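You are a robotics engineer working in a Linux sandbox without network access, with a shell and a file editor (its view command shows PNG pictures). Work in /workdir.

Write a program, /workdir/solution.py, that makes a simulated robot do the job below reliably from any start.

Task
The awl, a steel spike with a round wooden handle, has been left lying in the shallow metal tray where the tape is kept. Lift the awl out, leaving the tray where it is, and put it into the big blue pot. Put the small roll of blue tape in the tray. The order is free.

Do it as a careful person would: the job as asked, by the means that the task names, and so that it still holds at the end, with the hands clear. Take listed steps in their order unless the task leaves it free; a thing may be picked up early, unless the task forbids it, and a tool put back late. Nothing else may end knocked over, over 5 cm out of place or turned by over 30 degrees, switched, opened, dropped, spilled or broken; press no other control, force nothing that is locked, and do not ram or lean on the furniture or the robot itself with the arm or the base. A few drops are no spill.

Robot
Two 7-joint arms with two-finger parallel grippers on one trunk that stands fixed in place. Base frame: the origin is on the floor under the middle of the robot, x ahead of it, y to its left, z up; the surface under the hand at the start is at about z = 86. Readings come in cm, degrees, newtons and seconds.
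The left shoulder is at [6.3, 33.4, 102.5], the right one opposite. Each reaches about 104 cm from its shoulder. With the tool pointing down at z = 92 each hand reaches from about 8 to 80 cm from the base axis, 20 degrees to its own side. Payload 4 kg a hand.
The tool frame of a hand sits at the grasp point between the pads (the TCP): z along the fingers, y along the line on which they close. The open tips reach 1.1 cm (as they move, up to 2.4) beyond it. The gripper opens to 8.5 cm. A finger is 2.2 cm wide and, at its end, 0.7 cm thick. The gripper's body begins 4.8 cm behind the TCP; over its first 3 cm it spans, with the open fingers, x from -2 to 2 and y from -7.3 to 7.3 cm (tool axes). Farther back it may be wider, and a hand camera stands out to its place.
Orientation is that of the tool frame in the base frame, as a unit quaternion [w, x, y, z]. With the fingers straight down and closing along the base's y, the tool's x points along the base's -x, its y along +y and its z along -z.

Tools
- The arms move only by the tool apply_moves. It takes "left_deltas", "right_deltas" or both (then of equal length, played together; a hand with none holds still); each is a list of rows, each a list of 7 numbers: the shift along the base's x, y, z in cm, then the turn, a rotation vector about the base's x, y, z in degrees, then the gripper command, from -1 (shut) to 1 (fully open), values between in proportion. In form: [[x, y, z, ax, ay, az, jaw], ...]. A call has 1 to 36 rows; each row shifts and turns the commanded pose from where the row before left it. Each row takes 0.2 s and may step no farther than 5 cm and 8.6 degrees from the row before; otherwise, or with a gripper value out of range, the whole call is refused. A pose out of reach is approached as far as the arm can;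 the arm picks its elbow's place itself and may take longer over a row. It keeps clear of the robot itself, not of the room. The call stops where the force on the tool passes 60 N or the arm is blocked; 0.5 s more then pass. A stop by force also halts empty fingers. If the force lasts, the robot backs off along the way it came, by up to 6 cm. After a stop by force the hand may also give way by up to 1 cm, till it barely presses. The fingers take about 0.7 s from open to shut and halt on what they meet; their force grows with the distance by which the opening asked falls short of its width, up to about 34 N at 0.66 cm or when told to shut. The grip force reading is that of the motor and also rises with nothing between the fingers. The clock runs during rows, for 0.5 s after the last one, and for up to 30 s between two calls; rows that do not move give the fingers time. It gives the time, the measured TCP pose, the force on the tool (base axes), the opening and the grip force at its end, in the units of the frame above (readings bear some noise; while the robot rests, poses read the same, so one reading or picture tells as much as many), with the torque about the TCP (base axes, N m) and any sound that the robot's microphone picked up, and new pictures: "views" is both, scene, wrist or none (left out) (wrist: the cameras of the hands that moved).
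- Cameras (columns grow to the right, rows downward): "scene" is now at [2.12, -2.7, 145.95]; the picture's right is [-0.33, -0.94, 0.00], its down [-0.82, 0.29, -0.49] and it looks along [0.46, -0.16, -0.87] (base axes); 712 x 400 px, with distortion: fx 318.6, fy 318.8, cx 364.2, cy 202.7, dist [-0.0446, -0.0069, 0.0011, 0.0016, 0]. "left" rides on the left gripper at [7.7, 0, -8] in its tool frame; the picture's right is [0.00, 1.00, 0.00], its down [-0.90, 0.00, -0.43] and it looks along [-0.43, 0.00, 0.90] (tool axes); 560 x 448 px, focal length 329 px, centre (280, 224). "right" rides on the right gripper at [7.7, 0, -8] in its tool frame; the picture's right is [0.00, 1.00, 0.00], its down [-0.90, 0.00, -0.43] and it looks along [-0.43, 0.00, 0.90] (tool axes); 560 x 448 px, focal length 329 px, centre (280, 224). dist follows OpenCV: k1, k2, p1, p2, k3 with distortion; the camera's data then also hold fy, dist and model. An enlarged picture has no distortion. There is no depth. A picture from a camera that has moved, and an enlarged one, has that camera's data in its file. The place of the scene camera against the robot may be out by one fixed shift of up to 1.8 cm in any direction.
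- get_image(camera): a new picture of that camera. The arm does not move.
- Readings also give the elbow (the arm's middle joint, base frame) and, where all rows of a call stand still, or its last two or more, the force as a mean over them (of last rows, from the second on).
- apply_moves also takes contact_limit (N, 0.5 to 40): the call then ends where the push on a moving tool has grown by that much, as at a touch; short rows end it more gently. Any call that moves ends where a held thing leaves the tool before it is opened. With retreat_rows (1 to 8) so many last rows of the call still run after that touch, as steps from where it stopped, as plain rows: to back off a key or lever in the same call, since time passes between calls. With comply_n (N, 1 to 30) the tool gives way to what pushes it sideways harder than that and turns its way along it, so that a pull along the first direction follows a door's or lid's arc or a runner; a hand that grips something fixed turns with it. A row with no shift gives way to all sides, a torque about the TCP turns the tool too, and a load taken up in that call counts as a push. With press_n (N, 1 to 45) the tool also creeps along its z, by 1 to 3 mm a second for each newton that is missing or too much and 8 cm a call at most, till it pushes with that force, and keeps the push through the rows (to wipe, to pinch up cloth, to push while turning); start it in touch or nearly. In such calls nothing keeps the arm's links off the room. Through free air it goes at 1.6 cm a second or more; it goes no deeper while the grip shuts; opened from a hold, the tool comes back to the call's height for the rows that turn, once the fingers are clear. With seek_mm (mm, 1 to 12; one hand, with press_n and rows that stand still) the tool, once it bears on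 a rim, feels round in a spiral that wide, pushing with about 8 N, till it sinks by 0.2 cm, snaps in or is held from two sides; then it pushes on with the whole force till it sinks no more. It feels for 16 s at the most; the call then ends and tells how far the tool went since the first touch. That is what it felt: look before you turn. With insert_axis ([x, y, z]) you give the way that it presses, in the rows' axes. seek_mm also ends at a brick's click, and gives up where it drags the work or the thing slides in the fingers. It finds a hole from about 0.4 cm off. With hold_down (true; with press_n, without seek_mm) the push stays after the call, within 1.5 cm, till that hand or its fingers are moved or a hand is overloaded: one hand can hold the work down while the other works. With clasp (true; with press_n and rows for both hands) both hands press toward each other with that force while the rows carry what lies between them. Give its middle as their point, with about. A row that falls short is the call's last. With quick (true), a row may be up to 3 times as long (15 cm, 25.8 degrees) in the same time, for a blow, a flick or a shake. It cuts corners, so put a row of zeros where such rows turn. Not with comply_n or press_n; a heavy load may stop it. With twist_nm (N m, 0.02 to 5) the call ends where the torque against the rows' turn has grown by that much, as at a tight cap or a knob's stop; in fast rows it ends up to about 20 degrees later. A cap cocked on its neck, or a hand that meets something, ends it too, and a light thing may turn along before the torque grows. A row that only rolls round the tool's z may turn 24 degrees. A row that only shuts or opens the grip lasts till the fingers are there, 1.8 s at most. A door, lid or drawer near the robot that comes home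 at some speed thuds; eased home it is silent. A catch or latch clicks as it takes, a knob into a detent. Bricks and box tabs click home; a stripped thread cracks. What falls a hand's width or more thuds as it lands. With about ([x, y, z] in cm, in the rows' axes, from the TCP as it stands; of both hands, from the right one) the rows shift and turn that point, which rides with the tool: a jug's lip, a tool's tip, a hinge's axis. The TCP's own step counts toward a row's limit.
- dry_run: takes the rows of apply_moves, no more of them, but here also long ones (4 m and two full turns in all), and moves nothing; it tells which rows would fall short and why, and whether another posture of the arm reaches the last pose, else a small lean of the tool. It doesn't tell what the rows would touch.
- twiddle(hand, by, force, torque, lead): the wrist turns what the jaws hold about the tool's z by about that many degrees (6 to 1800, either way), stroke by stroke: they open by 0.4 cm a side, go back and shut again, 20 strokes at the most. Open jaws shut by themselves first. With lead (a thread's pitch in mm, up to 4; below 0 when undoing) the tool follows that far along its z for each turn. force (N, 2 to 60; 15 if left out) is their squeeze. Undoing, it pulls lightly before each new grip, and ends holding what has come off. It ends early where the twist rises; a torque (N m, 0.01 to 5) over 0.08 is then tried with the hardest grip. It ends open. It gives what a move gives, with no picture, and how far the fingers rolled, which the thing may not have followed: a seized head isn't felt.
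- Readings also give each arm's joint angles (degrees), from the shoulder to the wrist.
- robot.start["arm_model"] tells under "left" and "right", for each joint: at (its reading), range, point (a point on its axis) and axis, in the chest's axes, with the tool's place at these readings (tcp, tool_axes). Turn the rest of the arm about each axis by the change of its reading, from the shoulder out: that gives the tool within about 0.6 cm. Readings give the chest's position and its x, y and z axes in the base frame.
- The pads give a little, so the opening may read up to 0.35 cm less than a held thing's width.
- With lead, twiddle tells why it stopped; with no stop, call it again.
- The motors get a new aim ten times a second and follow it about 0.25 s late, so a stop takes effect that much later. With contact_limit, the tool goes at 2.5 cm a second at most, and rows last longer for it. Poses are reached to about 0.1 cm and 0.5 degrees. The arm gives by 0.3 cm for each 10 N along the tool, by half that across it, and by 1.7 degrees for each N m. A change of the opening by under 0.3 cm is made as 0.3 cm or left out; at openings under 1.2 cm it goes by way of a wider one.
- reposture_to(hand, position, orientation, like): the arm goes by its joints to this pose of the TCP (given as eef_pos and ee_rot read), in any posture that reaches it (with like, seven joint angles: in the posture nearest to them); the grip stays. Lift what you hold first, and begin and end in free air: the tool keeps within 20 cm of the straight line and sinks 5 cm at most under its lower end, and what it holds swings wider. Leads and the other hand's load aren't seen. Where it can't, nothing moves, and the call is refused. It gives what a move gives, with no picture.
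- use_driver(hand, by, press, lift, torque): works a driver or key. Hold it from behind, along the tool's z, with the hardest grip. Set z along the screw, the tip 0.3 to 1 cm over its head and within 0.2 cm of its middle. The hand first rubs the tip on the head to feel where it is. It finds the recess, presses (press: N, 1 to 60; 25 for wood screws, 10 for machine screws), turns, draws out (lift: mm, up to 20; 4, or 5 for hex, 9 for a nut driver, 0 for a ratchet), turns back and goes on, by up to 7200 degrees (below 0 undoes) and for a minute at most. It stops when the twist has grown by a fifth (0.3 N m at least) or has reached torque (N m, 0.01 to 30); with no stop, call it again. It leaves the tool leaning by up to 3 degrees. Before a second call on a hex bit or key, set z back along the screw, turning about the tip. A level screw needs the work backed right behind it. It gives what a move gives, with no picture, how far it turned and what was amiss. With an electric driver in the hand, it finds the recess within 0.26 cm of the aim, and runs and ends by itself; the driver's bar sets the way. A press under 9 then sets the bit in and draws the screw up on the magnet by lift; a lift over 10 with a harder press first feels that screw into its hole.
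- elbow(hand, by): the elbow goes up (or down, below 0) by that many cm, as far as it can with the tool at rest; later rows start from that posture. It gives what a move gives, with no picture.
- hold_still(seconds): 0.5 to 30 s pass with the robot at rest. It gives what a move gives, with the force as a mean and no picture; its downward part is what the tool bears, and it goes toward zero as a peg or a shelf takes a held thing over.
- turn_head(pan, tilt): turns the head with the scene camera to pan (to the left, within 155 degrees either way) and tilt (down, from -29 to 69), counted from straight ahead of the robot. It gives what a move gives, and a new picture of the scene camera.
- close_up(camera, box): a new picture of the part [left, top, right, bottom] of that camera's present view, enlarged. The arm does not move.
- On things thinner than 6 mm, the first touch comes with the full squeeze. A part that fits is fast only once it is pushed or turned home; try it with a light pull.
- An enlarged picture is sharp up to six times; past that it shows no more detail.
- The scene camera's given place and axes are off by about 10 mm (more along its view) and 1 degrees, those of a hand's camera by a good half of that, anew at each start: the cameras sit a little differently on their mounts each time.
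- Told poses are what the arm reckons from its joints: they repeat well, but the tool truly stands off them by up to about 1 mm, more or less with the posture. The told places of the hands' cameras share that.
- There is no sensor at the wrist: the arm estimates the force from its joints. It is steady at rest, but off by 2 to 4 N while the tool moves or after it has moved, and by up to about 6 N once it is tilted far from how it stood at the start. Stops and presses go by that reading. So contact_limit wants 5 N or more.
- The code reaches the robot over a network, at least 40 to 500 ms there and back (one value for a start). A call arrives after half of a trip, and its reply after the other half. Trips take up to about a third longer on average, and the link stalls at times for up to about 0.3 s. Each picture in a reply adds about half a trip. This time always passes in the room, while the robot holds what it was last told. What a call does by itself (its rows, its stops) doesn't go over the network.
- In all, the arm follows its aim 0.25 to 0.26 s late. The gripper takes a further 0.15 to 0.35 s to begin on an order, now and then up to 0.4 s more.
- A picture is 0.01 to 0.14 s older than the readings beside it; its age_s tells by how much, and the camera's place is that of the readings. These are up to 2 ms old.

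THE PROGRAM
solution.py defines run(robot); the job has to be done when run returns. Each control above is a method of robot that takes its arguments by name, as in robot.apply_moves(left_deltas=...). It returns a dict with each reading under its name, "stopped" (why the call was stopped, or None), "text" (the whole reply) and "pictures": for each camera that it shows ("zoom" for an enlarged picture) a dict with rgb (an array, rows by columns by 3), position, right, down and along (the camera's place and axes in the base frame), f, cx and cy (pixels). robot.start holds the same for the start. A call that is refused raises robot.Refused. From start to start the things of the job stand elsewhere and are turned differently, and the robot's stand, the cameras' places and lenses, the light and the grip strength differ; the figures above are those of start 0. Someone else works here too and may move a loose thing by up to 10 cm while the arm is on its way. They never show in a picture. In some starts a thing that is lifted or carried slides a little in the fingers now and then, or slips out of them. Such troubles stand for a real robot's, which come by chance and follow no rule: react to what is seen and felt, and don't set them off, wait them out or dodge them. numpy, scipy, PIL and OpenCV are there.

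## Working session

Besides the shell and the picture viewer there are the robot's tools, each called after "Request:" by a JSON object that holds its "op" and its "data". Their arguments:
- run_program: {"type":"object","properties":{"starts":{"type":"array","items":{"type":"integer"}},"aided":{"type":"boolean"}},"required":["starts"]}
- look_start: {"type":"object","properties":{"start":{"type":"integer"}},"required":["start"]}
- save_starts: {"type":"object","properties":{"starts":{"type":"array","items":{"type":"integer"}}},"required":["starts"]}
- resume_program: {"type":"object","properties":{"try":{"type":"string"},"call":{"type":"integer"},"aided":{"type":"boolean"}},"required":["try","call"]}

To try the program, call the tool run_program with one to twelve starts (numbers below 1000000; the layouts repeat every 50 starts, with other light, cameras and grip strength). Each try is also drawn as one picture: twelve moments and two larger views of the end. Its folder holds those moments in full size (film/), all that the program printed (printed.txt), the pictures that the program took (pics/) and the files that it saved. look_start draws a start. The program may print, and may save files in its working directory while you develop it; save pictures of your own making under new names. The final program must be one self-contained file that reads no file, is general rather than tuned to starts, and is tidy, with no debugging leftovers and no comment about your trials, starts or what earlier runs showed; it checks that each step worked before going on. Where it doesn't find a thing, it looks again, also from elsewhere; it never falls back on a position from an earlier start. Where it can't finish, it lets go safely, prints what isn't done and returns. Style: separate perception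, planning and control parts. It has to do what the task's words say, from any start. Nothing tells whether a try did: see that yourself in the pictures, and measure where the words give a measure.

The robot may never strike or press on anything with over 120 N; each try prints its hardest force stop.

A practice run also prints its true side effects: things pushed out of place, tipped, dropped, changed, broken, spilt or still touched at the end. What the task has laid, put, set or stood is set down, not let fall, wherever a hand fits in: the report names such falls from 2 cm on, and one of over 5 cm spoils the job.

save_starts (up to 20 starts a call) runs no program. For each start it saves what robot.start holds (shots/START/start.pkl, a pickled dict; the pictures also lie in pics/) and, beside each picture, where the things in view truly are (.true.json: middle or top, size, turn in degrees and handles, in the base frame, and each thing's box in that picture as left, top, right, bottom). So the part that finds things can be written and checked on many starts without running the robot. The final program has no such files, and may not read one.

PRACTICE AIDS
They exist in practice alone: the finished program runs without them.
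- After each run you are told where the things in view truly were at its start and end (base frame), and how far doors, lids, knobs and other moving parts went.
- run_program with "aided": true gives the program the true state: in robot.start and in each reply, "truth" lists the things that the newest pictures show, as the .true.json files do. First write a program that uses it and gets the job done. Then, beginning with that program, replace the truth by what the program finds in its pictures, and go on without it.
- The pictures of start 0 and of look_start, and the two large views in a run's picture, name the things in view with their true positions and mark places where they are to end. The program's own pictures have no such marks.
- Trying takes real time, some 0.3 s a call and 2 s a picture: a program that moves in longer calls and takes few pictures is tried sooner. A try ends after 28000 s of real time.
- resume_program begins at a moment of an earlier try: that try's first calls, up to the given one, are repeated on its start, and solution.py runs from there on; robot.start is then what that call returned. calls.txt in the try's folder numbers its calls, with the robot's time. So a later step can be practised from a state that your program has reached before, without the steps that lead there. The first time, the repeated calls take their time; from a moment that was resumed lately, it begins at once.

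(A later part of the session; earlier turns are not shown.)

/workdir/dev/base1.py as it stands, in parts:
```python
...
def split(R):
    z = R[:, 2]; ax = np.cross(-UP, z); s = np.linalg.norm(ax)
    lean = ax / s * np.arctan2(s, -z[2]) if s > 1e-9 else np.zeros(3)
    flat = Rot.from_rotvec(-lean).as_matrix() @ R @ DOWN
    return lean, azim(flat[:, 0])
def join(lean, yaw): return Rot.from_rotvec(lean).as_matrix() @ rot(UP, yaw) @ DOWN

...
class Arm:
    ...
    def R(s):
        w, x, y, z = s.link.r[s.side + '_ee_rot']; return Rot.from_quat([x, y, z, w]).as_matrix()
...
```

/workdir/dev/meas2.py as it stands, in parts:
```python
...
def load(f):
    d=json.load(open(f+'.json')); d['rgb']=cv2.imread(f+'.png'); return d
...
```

```bash
cd /workdir; python3 - <<'E'
import pickle,numpy as np
for s in range(0,30,2):
    d=pickle.load(open(f'shots/{s}/start.pkl','rb'))
    print(s,d['left_joint angles'],d['right_joint angles'])
for f in ('006_start5','006_start8','006_start11'):
  for n,tag,r in pickle.load(open(f'runs/{f}/log.pkl','rb'))[1:6]: print(f,tag,r['right_eef_pos'],r['right_joint angles'],r['right_elbow'])
E
```

```text
0 [34.5, 7.2, -1.1, 79.4, 0.2, 93.4, 144.4] [-42.2, 17.3, -78.8, 80.8, 17.0, 95.5, 145.5]
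2 [-2.9, 11.5, -30.7, 75.9, 5.8, 94.1, 153.2] [30.5, 5.9, -2.9, 66.7, 0.4, 107.3, 146.8]
4 [28.0, 10.3, -11.7, 66.4, 2.2, 103.5, 141.1] [-51.1, 20.4, -92.1, 78.6, 20.7, 101.2, 143.1]
6 [-10.0, 13.7, -42.1, 75.1, 9.1, 94.6, 149.5] [30.9, 4.2, -0.8, 70.6, 0.0, 105.3, 148.3]
8 [30.6, 26.9, -11.6, 52.6, 5.3, 100.9, 140.2] [97.6, -14.9, 68.5, 76.0, 14.6, 109.1, 155.1]
10 [34.9, 9.0, -2.6, 77.2, 0.5, 93.6, 142.8] [-37.6, 14.4, -70.2, 80.3, 13.5, 94.7, 149.1]
12 [1.8, 14.1, -29.8, 72.8, 7.0, 94.8, 149.8] [-20.7, 14.5, -54.6, 76.6, 11.9, 94.7, 148.0]
14 [39.6, 10.9, 1.3, 75.0, -0.3, 94.1, 141.7] [33.3, -0.2, 5.2, 75.4, 0.0, 104.7, 151.8]
16 [33.5, 10.8, -5.3, 65.8, 1.0, 103.4, 141.5] [-19.1, 14.4, -52.6, 76.4, 11.4, 94.7, 148.2]
18 [-68.6, 21.5, -107.7, 78.2, 21.4, 107.3, 146.3] [37.1, 11.4, -2.2, 74.3, 0.5, 94.2, 140.7]
20 [26.0, 6.6, -8.4, 66.2, 1.0, 107.3, 145.9] [30.3, 4.4, -2.4, 74.2, 0.2, 101.5, 147.4]
22 [41.5, 12.9, 1.7, 72.3, -0.4, 94.7, 140.2] [121.0, -28.1, 69.6, 83.0, 27.3, 105.5, 133.9]
24 [31.2, 15.6, -14.7, 61.1, 4.0, 103.7, 135.6] [29.2, 3.0, -1.1, 69.3, 0.1, 107.7, 149.7]
26 [17.4, 7.4, -20.5, 79.8, 2.6, 93.3, 142.4] [-2.8, 14.7, -36.0, 73.0, 8.6, 94.9, 148.4]
28 [41.5, 12.9, 1.9, 72.3, -0.4, 94.7, 140.3] [75.3, -8.7, 41.6, 77.9, 6.0, 108.4, 147.9]
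006_start5 head [35.32, -29.52, 119.96] [93.0, -13.4, 67.6, 81.6, 12.6, 103.2, 157.0] [7.43, -42.1, 143.62]
006_start5 cal [38.02, -24.02, 112.01] [128.9, -18.8, 111.2, 86.2, -1.1, 94.9, 112.2] [15.31, -42.2, 142.5]
006_start5 cal [38.01, -25.95, 110.09] [155.2, -13.0, 130.6, 87.7, 13.4, 95.6, 15.1] [14.8, -35.3, 143.58]
006_start5 park [38.03, -25.96, 110.11] [155.1, -13.0, 130.6, 87.7, 13.4, 95.6, 15.3] [14.8, -35.3, 143.58]
006_start5 look awl [39.35, -3.76, 102.12] [175.4, -45.0, 94.0, 86.2, 43.2, 91.4, 1.0] [35.29, -34.2, 132.71]
006_start8 head [34.89, -29.91, 122.73] [97.6, -14.9, 68.5, 76.0, 14.6, 109.1, 155.1] [8.29, -42.99, 143.31]
006_start8 cal [38.01, -23.96, 112.03] [128.0, -19.4, 109.3, 86.3, -0.4, 94.7, 111.1] [15.31, -42.7, 142.4]
006_start8 cal [38.08, -26.11, 109.89] [155.7, -12.8, 132.2, 87.9, 12.9, 95.1, 16.0] [14.71, -35.19, 143.59]
006_start8 park [38.04, -26.09, 109.93] [155.6, -12.7, 132.0, 88.0, 12.8, 95.1, 16.2] [14.71, -35.19, 143.59]
006_start8 look awl [35.27, -3.27, 102.16] [175.4, -44.6, 88.8, 91.8, 43.3, 90.6, -6.2] [35.1, -34.21, 132.91]
006_start11 head [35.07, -29.8, 118.86] [90.7, -13.8, 65.6, 84.2, 12.9, 101.4, 156.8] [7.0, -42.5, 143.52]
006_start11 cal [38.08, -24.03, 112.04] [128.7, -18.5, 111.4, 86.2, -1.3, 94.7, 112.4] [15.09, -42.1, 142.62]
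006_start11 cal [37.94, -25.97, 109.91] [153.6, -13.1, 129.2, 88.1, 13.2, 95.2, 15.3] [14.81, -35.6, 143.59]
006_start11 park [37.87, -25.98, 109.92] [153.5, -12.9, 129.1, 88.2, 13.1, 95.2, 15.5] [14.7, -35.59, 143.59]
006_start11 look awl [35.28, -3.34, 102.11] [175.3, -44.5, 89.0, 91.9, 43.3, 90.5, -6.1] [35.1, -34.21, 132.89]
```

```bash
cd /workdir; cat > dev/feat.py <<'E'
import pickle,numpy as np,cv2
rows=[]
for f,cam,tag in [('006_start1','scene','head'),('006_start2','scene','head'),('006_start6','right','look awl'),('006_start7','right','carry awl')]:
    r=[r for n,t,r in pickle.load(open(f'runs/{f}/log.pkl','rb')) if t==tag][0]
    im=r['pictures'][cam]['rgb']
    if cam=='scene': im=cv2.resize(im[80:330,170:590],None,fx=4/3,fy=4/3)
    else: im=im[50:420]
    x=cv2.GaussianBlur(im.astype('f4'),(0,0),0.8)
    s=(x[...,2]-x[...,0])/(x[...,2]+x[...,0]+10)
    L=np.log(x.mean(2)+10)
    a=cv2.applyColorMap(np.clip((s+.6)/1.2*255,0,255).astype('u1'),cv2.COLORMAP_TURBO)
    o=(x[...,0]-x[...,2]); b=cv2.applyColorMap(np.clip((o+20)/170*255,0,255).astype('u1'),cv2.COLORMAP_TURBO)
    rows.append(np.hstack([im[...,::-1],a,b])[:,:1680])
cv2.imwrite('dev/t.png',np.vstack(rows))
E
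python3 dev/feat.py
```

```text
(no output)
```

View /workdir/dev/t.png

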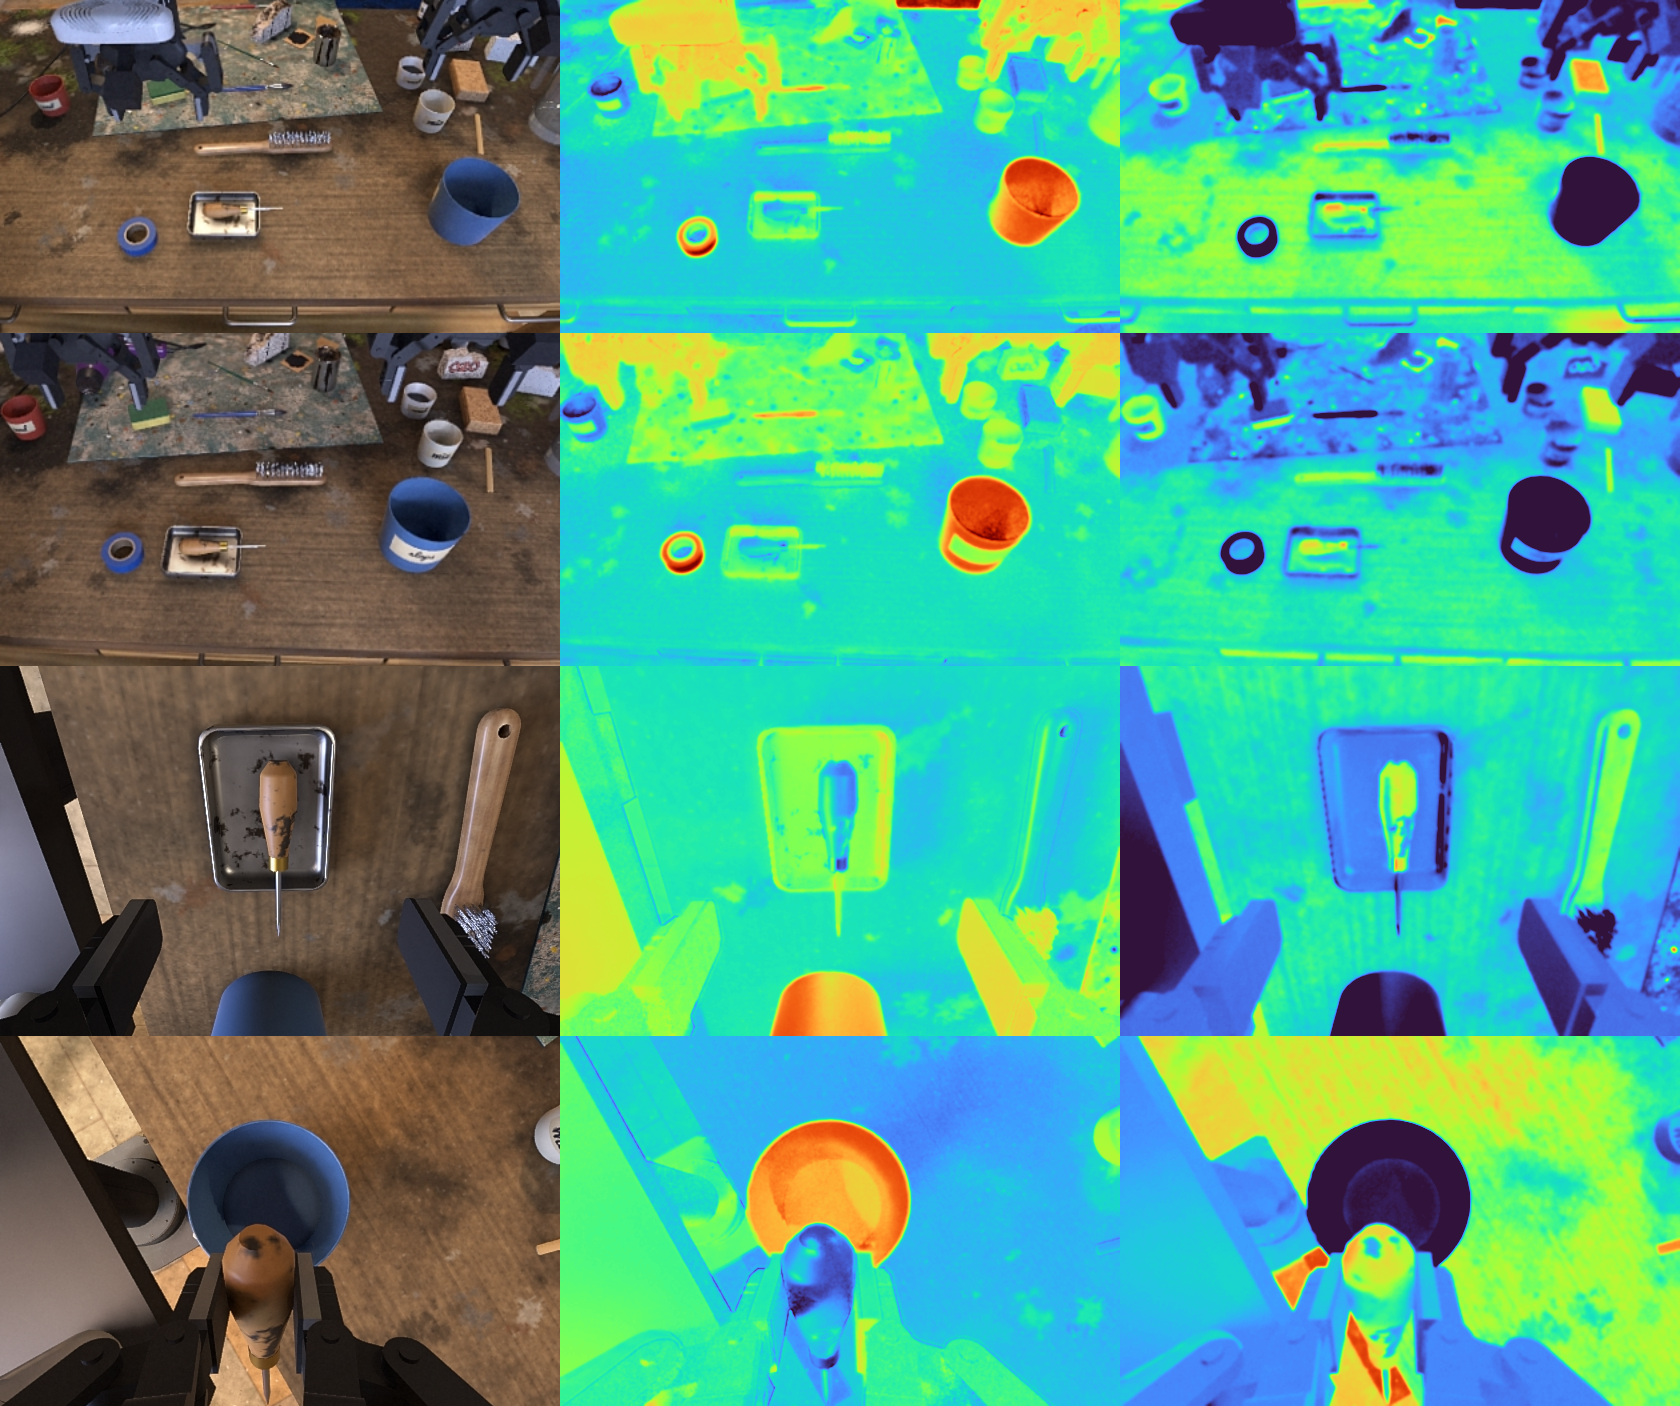

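```bash
cd /workdir; mkdir -p src; cat > src/a_common.py <<'E'
"""Lift the awl out of the tray, stand it in the blue pot, and lay the blue tape in the tray.

Parts: geometry and models, perception, planning, control, and the job itself.
Lengths are in cm and angles in degrees, in the robot's base frame unless said otherwise.
"""
from collections import namedtuple
from itertools import combinations, product

import cv2
import numpy as np
from scipy.optimize import least_squares
from scipy.spatial.transform import Rotation

# ======================================================================================
# Geometry and models
# ======================================================================================

UP = np.array([0.0, 0.0, 1.0])
TOOL_DOWN = np.diag([-1.0, 1.0, -1.0])
NOMINAL_BENCH_Z = 86.0
WORKSPACE = ((10.0, 78.0), (-66.0, 66.0))

POT_RADIUS, POT_FOOT_RADIUS, POT_HEIGHT, POT_WALL, POT_FLOOR = 5.65, 4.95, 10.0, 0.25, 0.5
TRAY_HALF, TRAY_CORNER, TRAY_HEIGHT, TRAY_WALL, TRAY_FLOOR = (6.0, 4.25), 1.3, 2.2, 0.3, 0.4
TAPE_RADIUS, TAPE_CORE_RADIUS, TAPE_HEIGHT = 3.1, 2.0, 1.9
# The awl's frame sits where its handle is gripped; x runs along the awl to the point.
AWL_POINT, AWL_FERRULE, AWL_BUTT, AWL_RADIUS = 10.8, 4.9, -2.8, 1.3
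AWL_HANDLE = ((AWL_FERRULE, 0.7), (3.8, 0.7), (0.25, AWL_RADIUS), (-1.9, 1.22), (AWL_BUTT, 0.6))
FULL_OPENING = 8.5


def unit(v):
    return np.asarray(v, float) / np.linalg.norm(v)


def wrap(angle):
    return (angle + 180.0) % 360.0 - 180.0


def azimuth(v):
    return float(np.degrees(np.arctan2(v[1], v[0])))


def heading(angle):
    return np.array([np.cos(np.radians(angle)), np.sin(np.radians(angle)), 0.0])


def angle_between(a, b):
    return float(np.degrees(np.arctan2(np.linalg.norm(np.cross(a, b)), np.dot(a, b))))


def turn(rotation_vector):
    return Rotation.from_rotvec(rotation_vector, degrees=True).as_matrix()


def turn_vector(matrix):
    return Rotation.from_matrix(matrix).as_rotvec(degrees=True)


def swing(a, b):
    """The shortest rotation vector that takes direction a to direction b."""
    axis = np.cross(a, b)
    return axis / max(np.linalg.norm(axis), 1e-9) * angle_between(a, b)


def flat_distance(a, b):
    return float(np.linalg.norm((a - b)[:2]))


class Pose(namedtuple("Pose", "p R")):
    """A place p and a rotation matrix R."""

    def apply(self, points):
        return np.asarray(points, float) @ self.R.T + self.p

    def local(self, points):
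        return (np.asarray(points, float) - self.p) @ self.R

    def then(self, inner):
        return Pose(self.apply(inner.p), self.R @ inner.R)

    def inverse(self):
        return Pose(-self.p @ self.R, self.R.T)

    def shifted(self, shift):
        return Pose(self.p + shift, self.R)


def upright(x, y, z, yaw=0.0):
    return Pose(np.array([x, y, z], float), turn(yaw * UP))


def awl_pose(grip_point, yaw, rise):
    """The awl with its point towards azimuth yaw and raised by the angle rise."""
    return Pose(np.asarray(grip_point, float), turn(yaw * UP) @ turn([0.0, -rise, 0.0]))


def ring(radius, z, count=72):
    a = np.linspace(0.0, 2.0 * np.pi, count, endpoint=False)
    return np.column_stack([radius * np.cos(a), radius * np.sin(a), np.full(count, z)])


def tray_ring(grow=0.0):
    points = ring(TRAY_CORNER + grow, TRAY_HEIGHT - 0.1, 40) @ turn(4.5 * UP).T
    points[:, :2] += np.sign(points[:, :2]) * (np.array(TRAY_HALF) - TRAY_CORNER)
    return points


POT_POINTS = np.vstack([ring(POT_RADIUS, POT_HEIGHT), ring(POT_FOOT_RADIUS, 0.1)])
TAPE_POINTS = np.vstack([ring(TAPE_RADIUS, z * TAPE_HEIGHT) for z in (-0.5, 0.5)])
HANDLE_POINTS = np.vstack([ring(r, x, 36)[:, [2, 0, 1]] for x, r in AWL_HANDLE])
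SPIKE_POINTS = np.outer(np.linspace(AWL_FERRULE + 0.4, AWL_POINT, 16), [1.0, 0.0, 0.0])
AWL_POINTS = np.vstack([HANDLE_POINTS[::3], SPIKE_POINTS])


def finger_reach(opening):
    """How far the finger tips stand out beyond the grasp point."""
    return float(np.interp(opening, [0.0, 2.6, 3.6, 6.2, 7.3, 8.5], [2.4, 2.3, 2.25, 1.8, 1.45, 1.05]))


def hand_parts(opening):
    """The hand as six-sided solids in the tool frame, each as 2 x 2 x 2 corners; fingers first."""
    def solid(*ends):
        return np.array([[[(x, y, z) for y in ys] for x in xs] for z, xs, ys in ends])

    def box(zs, xs, ys):
        return solid((zs[0], xs, ys), (zs[1], xs, ys))

    w, tip = opening / 2.0, finger_reach(opening)
    finger = [box((tip, tip - 0.6), (-1.1, 1.1), (w, w + 0.7)),
              box((tip - 0.6, tip - 4.2), (-1.1, 1.1), (w, w + 1.3)),
              solid((tip - 4.2, (-1.4, 1.4), (w, w + 3.0)), (-7.8, (-2.0, 2.0), (0.6, 6.3 + 0.24 * w)))]
    body = [box((-4.7, -8.0), (-2.0, 2.0), (-4.4, 4.4)), box((-8.0, -24.0), (-5.5, 3.8), (-3.9, 3.9)),
            box((-8.0, -12.5), (3.8, 9.8), (-1.5, 1.5)), box((-12.5, -18.0), (3.8, 8.0), (-4.7, 4.7))]
    return finger + [part * [1.0, -1.0, 1.0] for part in finger] + body
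E
cat > src/b_perception.py <<'E'


# ======================================================================================
# Perception
# ======================================================================================

MAP_SCALE = 5.0  # pixels per cm in top-down maps
Fit = namedtuple("Fit", "pose support seen")


class Camera:
    """What has been learnt of one camera: the error of its mount and the bench's colour in it."""

    def __init__(self):
        self.mount = np.zeros(6)
        self.bench_colour = None


class View:
    """One picture with its geometry and its colour maps."""

    def __init__(self, picture, camera, bench_z, tool=None, opening=None):
        self.camera, self.tool = camera, tool
        axes = np.column_stack([picture["right"], picture["down"], picture["along"]])
        self.told = Pose(np.array(picture["position"], float), Rotation.from_matrix(axes).as_matrix())
        self.focal = np.array([picture["f"], picture.get("fy", picture["f"])])
        self.centre = np.array([picture["cx"], picture["cy"]]) - 0.5
        self.distortion = np.array(picture.get("dist", np.zeros(5)), float)
        self.rgb = cv2.GaussianBlur(np.asarray(picture["rgb"], np.float32), (0, 0), 0.7)
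        self.clear = np.zeros(self.rgb.shape[:2], np.float32)
        self.clear[3:-3, 3:-3] = 1.0
        if tool is not None:
            for part in hand_parts(opening)[:6]:
                self.hide(tool.apply(part.reshape(-1, 3)))
        if camera.bench_colour is None:
            grid = TopView(WORKSPACE, bench_z)
            colours = grid.read(self, self.rgb)[grid.read(self, self.clear) > 0.99]
            warmth = colours[:, 0] - colours[:, 2]
            camera.bench_colour = np.median(colours[warmth >= np.percentile(warmth, 60)], axis=0)
        red, green, blue = np.moveaxis(self.rgb / camera.bench_colour.astype(np.float32), 2, 0)
        self.blueness = np.log((blue + 0.06) / (red + 0.06))  # 0 on the bench, 0.5 on steel, 1.4 on blue
        self.blue = (self.blueness > 0.9) & (green > 1.2 * red)
        self.woodiness = 1.2 * red - 0.7 * blue - 0.5 - self.blueness  # 0 on the bench, 1 on the handle

    @property
    def eye(self):
        return self.told.then(Pose(self.camera.mount[:3], turn(self.camera.mount[3:])))

    def project(self, points):
        local = self.eye.local(points)
        xy = np.clip(local[..., :2] / np.maximum(local[..., 2:], 1e-3), -1.8, 1.8)
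        if self.distortion.any():
            k1, k2, p1, p2, k3 = self.distortion
            x, y, r2 = xy[..., 0], xy[..., 1], np.minimum((xy ** 2).sum(-1), 2.5)
            xy = xy * (1 + r2 * (k1 + r2 * (k2 + r2 * k3)))[..., None] + np.stack(
                [2 * p1 * x * y + p2 * (r2 + 2 * x * x), p1 * (r2 + 2 * y * y) + 2 * p2 * x * y], -1)
        return xy * self.focal + self.centre

    def at_height(self, pixels, z):
        """Where the rays of these pixels meet the level z."""
        xy = (np.asarray(pixels, float).reshape(-1, 2) - self.centre) / self.focal
        if self.distortion.any():
            xy = cv2.undistortPoints(xy[:, None], np.eye(3), self.distortion)[:, 0]
        eye = self.eye
        rays = np.column_stack([xy, np.ones(len(xy))]) @ eye.R.T
        return eye.p + rays * ((z - eye.p[2]) / np.minimum(rays[:, 2:], -1e-3))

    def region(self, points, margin=0):
        """The mask of the pixels that a convex thing covers."""
        mask = np.zeros(self.clear.shape, np.uint8)
        hull = cv2.convexHull(np.round(self.project(points)).astype(np.int32))
        cv2.fillConvexPoly(mask, hull, 1)
        if margin:
            cv2.polylines(mask, [hull], True, 1, 2 * margin)
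        return mask > 0

    def hide(self, points):
        """Mark what lies behind a convex thing as not to be seen."""
        self.clear[self.region(points, 4)] = 0.0

    def scale_at(self, point):
        return self.focal[0] / np.linalg.norm(point - self.eye.p)


def sample(image, pixels):
    pixels = np.atleast_3d(pixels.T).T if pixels.ndim == 2 else pixels
    return cv2.remap(image, pixels.reshape(len(pixels), -1, 2).astype(np.float32), None, cv2.INTER_LINEAR)


class TopView:
    """A level grid over the bench; rows run along x and columns along y."""

    def __init__(self, bounds, z):
        xs, ys = (np.arange(low, high, 1.0 / MAP_SCALE) for low, high in bounds)
        self.points = np.stack([*np.meshgrid(xs, ys, indexing="ij"), np.full((len(xs), len(ys)), z)], -1)

    def read(self, view, image):
        blur = 0.4 * view.scale_at(np.array([*view.eye.p[:2], self.points[0, 0, 2]])) / MAP_SCALE
        return sample(cv2.GaussianBlur(image, (0, 0), blur), view.project(self.points))


def around(point, reach):
    return (point[0] - reach, point[0] + reach), (point[1] - reach, point[1] + reach)


def in_workspace(point):
    return all(low <= value <= high for value, (low, high) in zip(point, WORKSPACE))


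# ---- Calibration of the hand cameras on the grain of the bench ------------------------

def bench_matches(views, bench_z, search):
    """Pixels that show the same spot of bare bench in two views, for each pair of views."""
    grid, half, step = TopView(WORKSPACE, bench_z), 11, 10
    reach = int(search * MAP_SCALE)
    maps = []
    for view in views:
        grey = np.log(grid.read(view, view.rgb.sum(2)) + 20.0)
        bare = grid.read(view, view.clear * (view.blueness < 0.45)) > 0.9
        usable = cv2.erode(bare.astype(np.uint8), np.ones((2 * half + 5,) * 2, np.uint8)) > 0
        maps.append((cv2.GaussianBlur(grey, (0, 0), 0.8) - cv2.GaussianBlur(grey, (0, 0), 4.0), usable))
    matches, edge = [], half + reach
    for i, j in combinations(range(len(views)), 2):
        (first, usable_first), (second, usable_second) = maps[i], maps[j]
        here, there = [], []
        for r, c in np.argwhere((usable_first & usable_second)[edge:-edge:step, edge:-edge:step]) * step + edge:
            score = cv2.matchTemplate(second[r - edge:r + edge + 1, c - edge:c + edge + 1],
                                      first[r - half:r + half + 1, c - half:c + half + 1], cv2.TM_CCOEFF_NORMED)
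            a, b = np.unravel_index(score.argmax(), score.shape)
            if score[a, b] > 0.65 and 0 < min(a, b) and max(a, b) < 2 * reach:
                shift = [a - reach + peak_offset(*score[a - 1:a + 2, b]), b - reach + peak_offset(*score[a, b - 1:b + 2])]
                here.append(grid.points[r, c])
                there.append(grid.points[r, c] + np.array([*shift, 0.0]) / MAP_SCALE)
        if here:
            matches.append((views[i], views[i].project(here), views[j], views[j].project(there)))
    return matches


def peak_offset(before, top, after):
    return np.clip(0.5 * (before - after) / np.minimum(before - 2.0 * top + after, -1e-6), -0.5, 0.5)


def calibrate(views_by_camera):
    """Correct the cameras' mounts so that their views of the bench agree.

    Gives the bench's height and, for each camera, how many spots agree to a millimetre or so.
    """
    cameras = [views[0].camera for views in views_by_camera]
    spread = np.array([0.4, 0.4, 0.5, 0.7, 0.7, 0.7] * len(cameras) + [0.15])
    values = np.zeros(len(spread))

    def gaps(values):
        for k, camera in enumerate(cameras):
            camera.mount = values[6 * k:6 * k + 6].copy()
        z = NOMINAL_BENCH_Z + values[-1]
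        return [np.vstack([np.zeros((0, 2))] + [(a.at_height(pa, z) - b.at_height(pb, z))[:, :2]
                                                for a, pa, b, pb in pairs]) for pairs in matches]

    for search, tolerance in ((3.0, 0.4), (1.0, 0.1)):
        matches = [bench_matches(views, NOMINAL_BENCH_Z + values[-1], search) for views in views_by_camera]
        values = least_squares(lambda v: np.concatenate([np.vstack(gaps(v)).ravel() / tolerance, v / spread]),
                               values, loss="cauchy", x_scale=spread).x
        agreeing = [int((np.linalg.norm(gap, axis=1) < 0.15).sum()) for gap in gaps(values)]
    return NOMINAL_BENCH_Z + values[-1], agreeing


# ---- Fitting a thing's outline to the edges in a picture --------------------------------

def outline(view, pose, points, count=80):
    """Evenly spaced points of a convex thing's outline (in its own frame), with their outward normals."""
    pixels = view.project(pose.apply(points))
    order = cv2.convexHull(pixels.astype(np.float32), returnPoints=False)[:, 0]
    order = np.append(order, order[0])
    sides = np.diff(pixels[order], axis=0)
    lengths = np.maximum(np.linalg.norm(sides, axis=1), 1e-6)
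    ends = np.cumsum(lengths)
    along = (np.arange(count) + 0.5) / count * ends[-1]
    k = np.searchsorted(ends, along)
    share = ((ends[k] - along) / lengths[k])[:, None]
    normals = sides[k][:, ::-1] * [1.0, -1.0] / lengths[k, None]
    return share * points[order[k]] + (1.0 - share) * points[order[k + 1]], normals


Contour = namedtuple("Contour", "points normals image contrast is_line")


def find_edges(view, pose, contour, search):
    """Search across a contour for the fall in its image (or, for a line, the ridge).

    Gives the pixels found, which of them are real edges, and which places could be seen at all.
    """
    pixels = view.project(pose.apply(contour.points))
    gap = 2 + int(contour.is_line * 0.12 * view.scale_at(pose.p))
    offsets = np.arange(-search - gap - 1, search + gap + 2)
    tracks = pixels[:, None] + offsets[:, None] * contour.normals[:, None]
    values, clear = sample(contour.image, tracks), sample(view.clear, tracks) > 0.99
    inner, middle, outer = values[:, :-2 * gap], values[:, gap:-gap], values[:, 2 * gap:]
    strength = middle - np.maximum(inner, outer) if contour.is_line else inner - outer
    clear = clear[:, :-2 * gap] & clear[:, 2 * gap:]
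    offsets = offsets[gap:-gap]
    peaks = (strength[:, 1:-1] >= strength[:, :-2]) & (strength[:, 1:-1] >= strength[:, 2:]) & clear[:, 1:-1]
    merit = peaks * np.minimum(strength[:, 1:-1], 4.0 * contour.contrast) / (1.0 + (offsets[1:-1] / search) ** 2)
    rows, best = np.arange(len(pixels)), merit.argmax(1) + 1
    shift = offsets[best] + peak_offset(*(strength[rows, best + k] for k in (-1, 0, 1)))
    found = (merit.max(1) > 0) & (strength[rows, best] > contour.contrast)
    return pixels + shift[:, None] * contour.normals, found, clear[:, search + 1]


def fit_outline(view, contours_of, place, spread, reach):
    """Refine the pose place(0) until the contours lie on edges.

    spread is how far each of place's arguments is expected to go, reach how far off (cm) the edges may be.
    """
    spread = np.array(spread, float)
    values = np.zeros(len(spread))
    scale = view.scale_at(place(values).p)
    for search in np.geomspace(max(reach * scale, 4.0), 3.0, 6).round().astype(int):
        pose = place(values)
        contours = contours_of(view, pose)
        edges = [find_edges(view, pose, contour, search) for contour in contours]
        target, found, seen = (np.concatenate(parts) for parts in zip(*edges))
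        points, normals = (np.concatenate([c[k] for c in contours]) for k in (0, 1))

        def misses(values):
            return ((view.project(place(values).apply(points)) - target) * normals).sum(1)

        for _ in range(3):
            miss = misses(values)
            slopes = np.column_stack([(misses(values + step) - miss) / 0.01 for step in 0.01 * np.diag(spread)])
            weight = 0.25 * found / (1.0 + (miss / (0.3 * search)) ** 2)
            values = values - spread * np.linalg.solve(slopes.T @ (weight[:, None] * slopes) + np.eye(len(spread)),
                                                       slopes.T @ (weight * miss) + values / spread)
    agree = found & seen & (np.abs(misses(values)) < 1.0 + 0.06 * scale)
    return Fit(place(values), agree.sum() / max(seen.sum(), 1), seen.mean())


def best_fit(fits, support, seen):
    fits = [fit for fit in fits if fit.support >= support and fit.seen >= seen and in_workspace(fit.pose.p)]
    return max(fits, key=lambda fit: fit.support * fit.seen ** 0.25, default=None)


def sweep(grid, layers, yaws, count):
    """The best few (point, yaw) for a pattern on a top view.

    Each layer is (map, plus, minus, full): the mean over the polygon plus should exceed that over
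    the polygons minus by full. The layers' scores are multiplied.
    """
    size = int(12.0 * MAP_SCALE)

    def mean_over(polygons, yaw, without=()):
        kernel = np.zeros((2 * size + 1,) * 2, np.uint8)
        for value, shapes in ((255, polygons), (0, without)):
            for shape in shapes:
                corners = (np.array(shape)[:, :2] @ turn(yaw * UP)[:2, :2].T)[:, ::-1] * MAP_SCALE + size
                cv2.fillPoly(kernel, [np.round(corners * 16).astype(np.int32)], value, shift=4)
        return kernel.astype(np.float32) / kernel.sum()

    scores = np.ones((len(yaws), *grid.points.shape[:2]), np.float32)
    for (k, yaw), (image, plus, minus, full) in product(enumerate(yaws), layers):
        kernel = mean_over(plus[:1], yaw, plus[1:]) - mean_over(minus, yaw, plus[:1])
        scores[k] *= np.maximum(cv2.filter2D(image, -1, kernel) / full, 0.02)
    top, hits = scores.max(0), []
    for _ in range(count):
        r, c = np.unravel_index(top.argmax(), top.shape)
        hits.append((grid.points[r, c], yaws[scores[:, r, c].argmax()], float(top[r, c])))
        top[np.linalg.norm(grid.points - grid.points[r, c], axis=2) < 2.5] = 0.0
    return hits


# ---- The four things ---------------------------------------------------------------------

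def blue_patches(view, height, least_area, most_area):
    """The middles of the blue patches whose size (cm^2) suits a thing at this height."""
    mask = cv2.morphologyEx((view.blue & (view.clear > 0)).astype(np.uint8), cv2.MORPH_OPEN, np.ones((2, 2), np.uint8))
    middles = []
    for border in cv2.findContours(mask, cv2.RETR_EXTERNAL, cv2.CHAIN_APPROX_SIMPLE)[0]:
        moments = cv2.moments(cv2.convexHull(border))
        if moments["m00"] > 30:
            middle = view.at_height([moments["m10"] / moments["m00"], moments["m01"] / moments["m00"]], height)[0]
            if in_workspace(middle) and least_area < moments["m00"] / view.scale_at(middle) ** 2 < most_area:
                middles.append(middle)
    return middles


def blue_share(view, points):
    inside = view.region(points) & (view.clear > 0)
    return float(view.blue[inside].mean()) if inside.any() else 0.0


def find_pot(view, bench_z, expected=None):
    def contours(view, pose):
        return [Contour(*outline(view, pose, POT_POINTS, 120), view.blueness, 0.25, False)]

    guesses = blue_patches(view, bench_z + 0.6 * POT_HEIGHT, 25.0, 600.0) + ([expected.p] if expected else [])
    fits = [fit_outline(view, contours, lambda v: upright(g[0] + v[0], g[1] + v[1], bench_z), (3.0, 3.0), 3.0)
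            for g in guesses]
    return best_fit([fit for fit in fits if blue_share(view, fit.pose.apply(POT_POINTS)) > 0.5], 0.6, 0.25)


def tape_contours(view, pose):
    facing = np.sign(pose.local(view.eye.p)[2])
    core = ring(TAPE_CORE_RADIUS, facing * TAPE_HEIGHT / 2.0)
    return [Contour(*outline(view, pose, TAPE_POINTS), view.blueness, 0.3, False),
            Contour(*outline(view, pose, core, 50), -view.blueness, 0.3, False)]


def find_tape(view, bench_z):
    """The tape lying flat or, failing that, leaning on something or standing on its edge."""
    def tilted(middle, tilt):
        return lambda v: Pose(middle + v[:3], turn(tilt + np.array([v[3], v[4], 0.0])))

    def ring_fit(fits):
        return best_fit([fit for fit in fits if 0.35 < blue_share(view, fit.pose.apply(TAPE_POINTS))], 0.7, 0.45)

    middles = blue_patches(view, bench_z + TAPE_HEIGHT / 2.0, 8.0, 110.0)
    lying = ring_fit([fit_outline(view, tape_contours, tilted(middle, 0.0), (2.0, 2.0, 0.3, 4.0, 4.0), 1.5)
                      for middle in middles])
    if lying and lying.support > 0.85:
        return lying
    fits = [lying] if lying else []
    for middle, angle, side in product(middles, (30.0, 85.0), range(0, 360, 45)):
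        start = view.at_height(view.project(middle), bench_z + 1.0 + 2.2 * np.sin(np.radians(angle)))[0]
        fits.append(fit_outline(view, tape_contours, tilted(start, angle * heading(side)), (2, 2, 1, 15, 15), 1.2))
    return ring_fit(fits)


def find_tray(view, bench_z, expected=None):
    def contours(view, pose):
        return [Contour(*outline(view, pose, tray_ring(), 100), steel, 0.1, False)]

    steel = np.where(cv2.dilate(view.blue.astype(np.uint8), np.ones((3, 3))), 0.2, np.clip(view.blueness, -0.1, 0.8))
    steel = steel.astype(np.float32)
    grid = TopView(around(expected.p, 20.0) if expected else WORKSPACE, bench_z + TRAY_HEIGHT)
    image = grid.read(view, np.minimum(steel, 0.45) * view.clear + 0.15 * (1.0 - view.clear))
    layer = (image, [tray_ring(), tray_ring(-0.7)], [tray_ring(1.0)], 0.3)
    fits = [fit_outline(view, contours, lambda v: upright(p[0] + v[0], p[1] + v[1], bench_z, yaw + v[2]), (1, 1, 5), 0.6)
            for p, yaw, _ in sweep(grid, [layer], np.arange(0.0, 180.0, 7.5), 4)]
    return best_fit(fits, 0.6, 0.4)


def awl_contours(view, pose):
    along = np.diff(view.project(pose.apply(SPIKE_POINTS[[0, -1]])), axis=0)[0]
    across = np.tile(unit([along[1], -along[0]]), (len(SPIKE_POINTS), 1))
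    return [Contour(*outline(view, pose, HANDLE_POINTS, 70), view.woodiness, 0.15, False),
            Contour(SPIKE_POINTS, across, view.blueness, 0.06, True)]


def awl_candidates(view, bench_z, bounds, count):
    """Places that look like a wooden handle with a steel spike, as (grip point, yaw, score)."""
    def strip(x0, x1, half):
        return [(x0, -half), (x1, -half), (x1, half), (x0, half)]

    grid = TopView(bounds, bench_z + AWL_RADIUS + 0.3)
    handle = [(x, r) for x, r in AWL_HANDLE] + [(x, -r) for x, r in AWL_HANDLE[::-1]]
    wood = grid.read(view, np.clip(view.woodiness, -0.3, 0.8) * view.clear)
    steel = grid.read(view, np.clip(view.blueness, -0.2, 0.7) * view.clear)
    ridge = cv2.dilate(cv2.morphologyEx(steel, cv2.MORPH_TOPHAT, np.ones((5, 5))), np.ones((3, 3)))
    layers = [(wood, [handle], [strip(AWL_BUTT - 1.0, AWL_FERRULE + 1.5, 2.0)], 0.5),
              (ridge, [strip(AWL_FERRULE + 1.0, AWL_POINT - 0.5, 0.25)], [strip(AWL_FERRULE + 1.0, AWL_POINT, 1.4)], 0.1)]
    return sweep(grid, layers, np.arange(0.0, 360.0, 6.0), count)


def find_lying_awl(view, bench_z, bounds):
    fits = []
    for point, yaw, score in awl_candidates(view, bench_z, bounds, 3):
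        if score > 0.15:
            fits.append(refit_awl(view, awl_pose(point, yaw, 2.0), (1.0, 1.0, 0.3, 6.0, 6.0), 0.6))
    return best_fit(fits, 0.6, 0.6)


def refit_awl(view, pose, spread, reach):
    """The awl's pose near the given one; spread is along, across and up in its frame, then yaw and rise."""
    return fit_outline(view, awl_contours, lambda v: pose.then(awl_pose(v[:3], v[3], v[4])), spread, reach)
E
cat > dev/lib.py <<'E'
import pickle,glob,numpy as np,cv2,time,sys
src=''.join(open(f).read() for f in sorted(glob.glob('/workdir/src/[ab]_*.py')))
exec(src)
def tool_of(r,side):
    w,x,y,z=r[side+'_ee_rot']; return Pose(np.array(r[side+'_eef_pos'],float),Rotation.from_quat([x,y,z,w]).as_matrix())
def mkview(r,c,cams,z=86.0):
    if c=='scene': return View(r['pictures'][c],cams[c],z)
    return View(r['pictures'][c],cams[c],z,tool_of(r,c),r[c+'_gripper_width'])
def truth(r): return {t['name']:t for t in r['truth'] if 'centre' in t}
def draw(view,items,zoom=1):
    im=np.clip(view.rgb*(0.6+0.4*view.clear[...,None]),0,255).astype('u1')[...,::-1].copy()
    if zoom!=1: im=cv2.resize(im,None,fx=zoom,fy=zoom)
    for pose,pts in items:
        P,_=outline(view,pose,pts)
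        for u in view.project(pose.apply(P)): cv2.circle(im,tuple(np.round((u+.5)*zoom-.5).astype(int)),1,(0,255,0),-1)
        if pts is HANDLE_POINTS:
            for u in view.project(pose.apply(SPIKE_POINTS[::3])): cv2.circle(im,tuple(np.round((u+.5)*zoom-.5).astype(int)),1,(0,0,255),-1)
    return im
def tile(ims,nc,out='/workdir/dev/t.png'):
    h=max(i.shape[0] for i in ims); w=max(i.shape[1] for i in ims); M=np.zeros((h*((len(ims)+nc-1)//nc),w*nc,3),'u1')
    for k,i in enumerate(ims): M[k//nc*h:k//nc*h+i.shape[0],k%nc*w:k%nc*w+i.shape[1]]=i
    cv2.imwrite(out,M)
E
cat > dev/t1.py <<'E'
from lib import *
for f in sorted(glob.glob('/workdir/runs/006_*/log.pkl')):
    log=pickle.load(open(f,'rb')); cams={c:Camera() for c in('left','right','scene')}
    rs=[r for n,t,r in log if t in('start','cal')]
    t0=time.time()
    z,ag=calibrate([[mkview(r,c,cams) for r in rs] for c in('left','right')])
    print(f.split('/')[-2],round(z,2),ag,cams['left'].mount.round(2),cams['right'].mount.round(2),round(time.time()-t0,1),cams['left'].bench_colour.round())
    pickle.dump((z,{c:(v.mount,v.bench_colour) for c,v in cams.items()}),open(f.replace('log.pkl','cal.pkl'),'wb'))
E
cd dev; python3 t1.py
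```

```text
006_start1 86.06 [282, 276] [-0.15  0.22 -0.36  0.33  0.35 -0.22] [ 0.18 -0.01 -0.05  0.4   0.3  -0.55] 0.6 [129.  97.  71.]
006_start11 86.03 [165, 522] [-0.19  0.41  0.72 -0.77 -0.29 -0.28] [-0.61  0.14 -0.33 -0.35 -0.4  -0.02] 0.6 [99. 76. 56.]
006_start2 85.99 [268, 287] [ 0.03  0.63  0.67 -0.01 -0.07 -0.44] [ 0.25 -0.48  0.15 -0.55 -0.36 -0.3 ] 0.5 [113.  85.  65.]
006_start3 86.09 [337, 231] [ 0.4  -0.21  0.4  -0.   -0.32  0.31] [ 0.02  0.22  1.25  0.55  0.04 -0.4 ] 0.6 [117.  90.  69.]
006_start4 85.84 [262, 237] [-0.46  0.06  0.75 -0.43  0.69 -0.36] [ 0.68 -0.   -0.43  0.33  0.53 -0.25] 0.5 [149. 109.  73.]
006_start5 86.1 [314, 243] [-0.21 -0.19  0.06  0.47 -1.09  0.39] [-0.15 -0.03  0.26 -0.07  0.02 -0.09] 0.5 [118.  92.  69.]
006_start6 86.02 [272, 304] [ 0.24  0.   -0.58 -0.42 -0.12 -0.02] [ 0.03  0.26 -0.01 -0.63  0.19  0.14] 0.6 [105.  84.  65.]
006_start7 85.98 [248, 171] [ 0.08 -0.22 -0.78  0.07  0.22  0.46] [ 0.74  0.28 -0.16  0.47  0.03  0.28] 0.5 [108.  79.  53.]
006_start8 86.09 [203, 536] [ 0.17 -0.33  0.38 -0.15 -0.34 -0.18] [-0.05  0.02  0.4   0.21  0.37 -0.14] 0.6 [158. 120.  86.]
006_start9 85.93 [416, 320] [-0.22  0.17  0.53  0.28  0.76  0.41] [ 0.2   0.1   0.16  0.21 -0.1   0.32] 0.6 [143. 109.  78.]
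```

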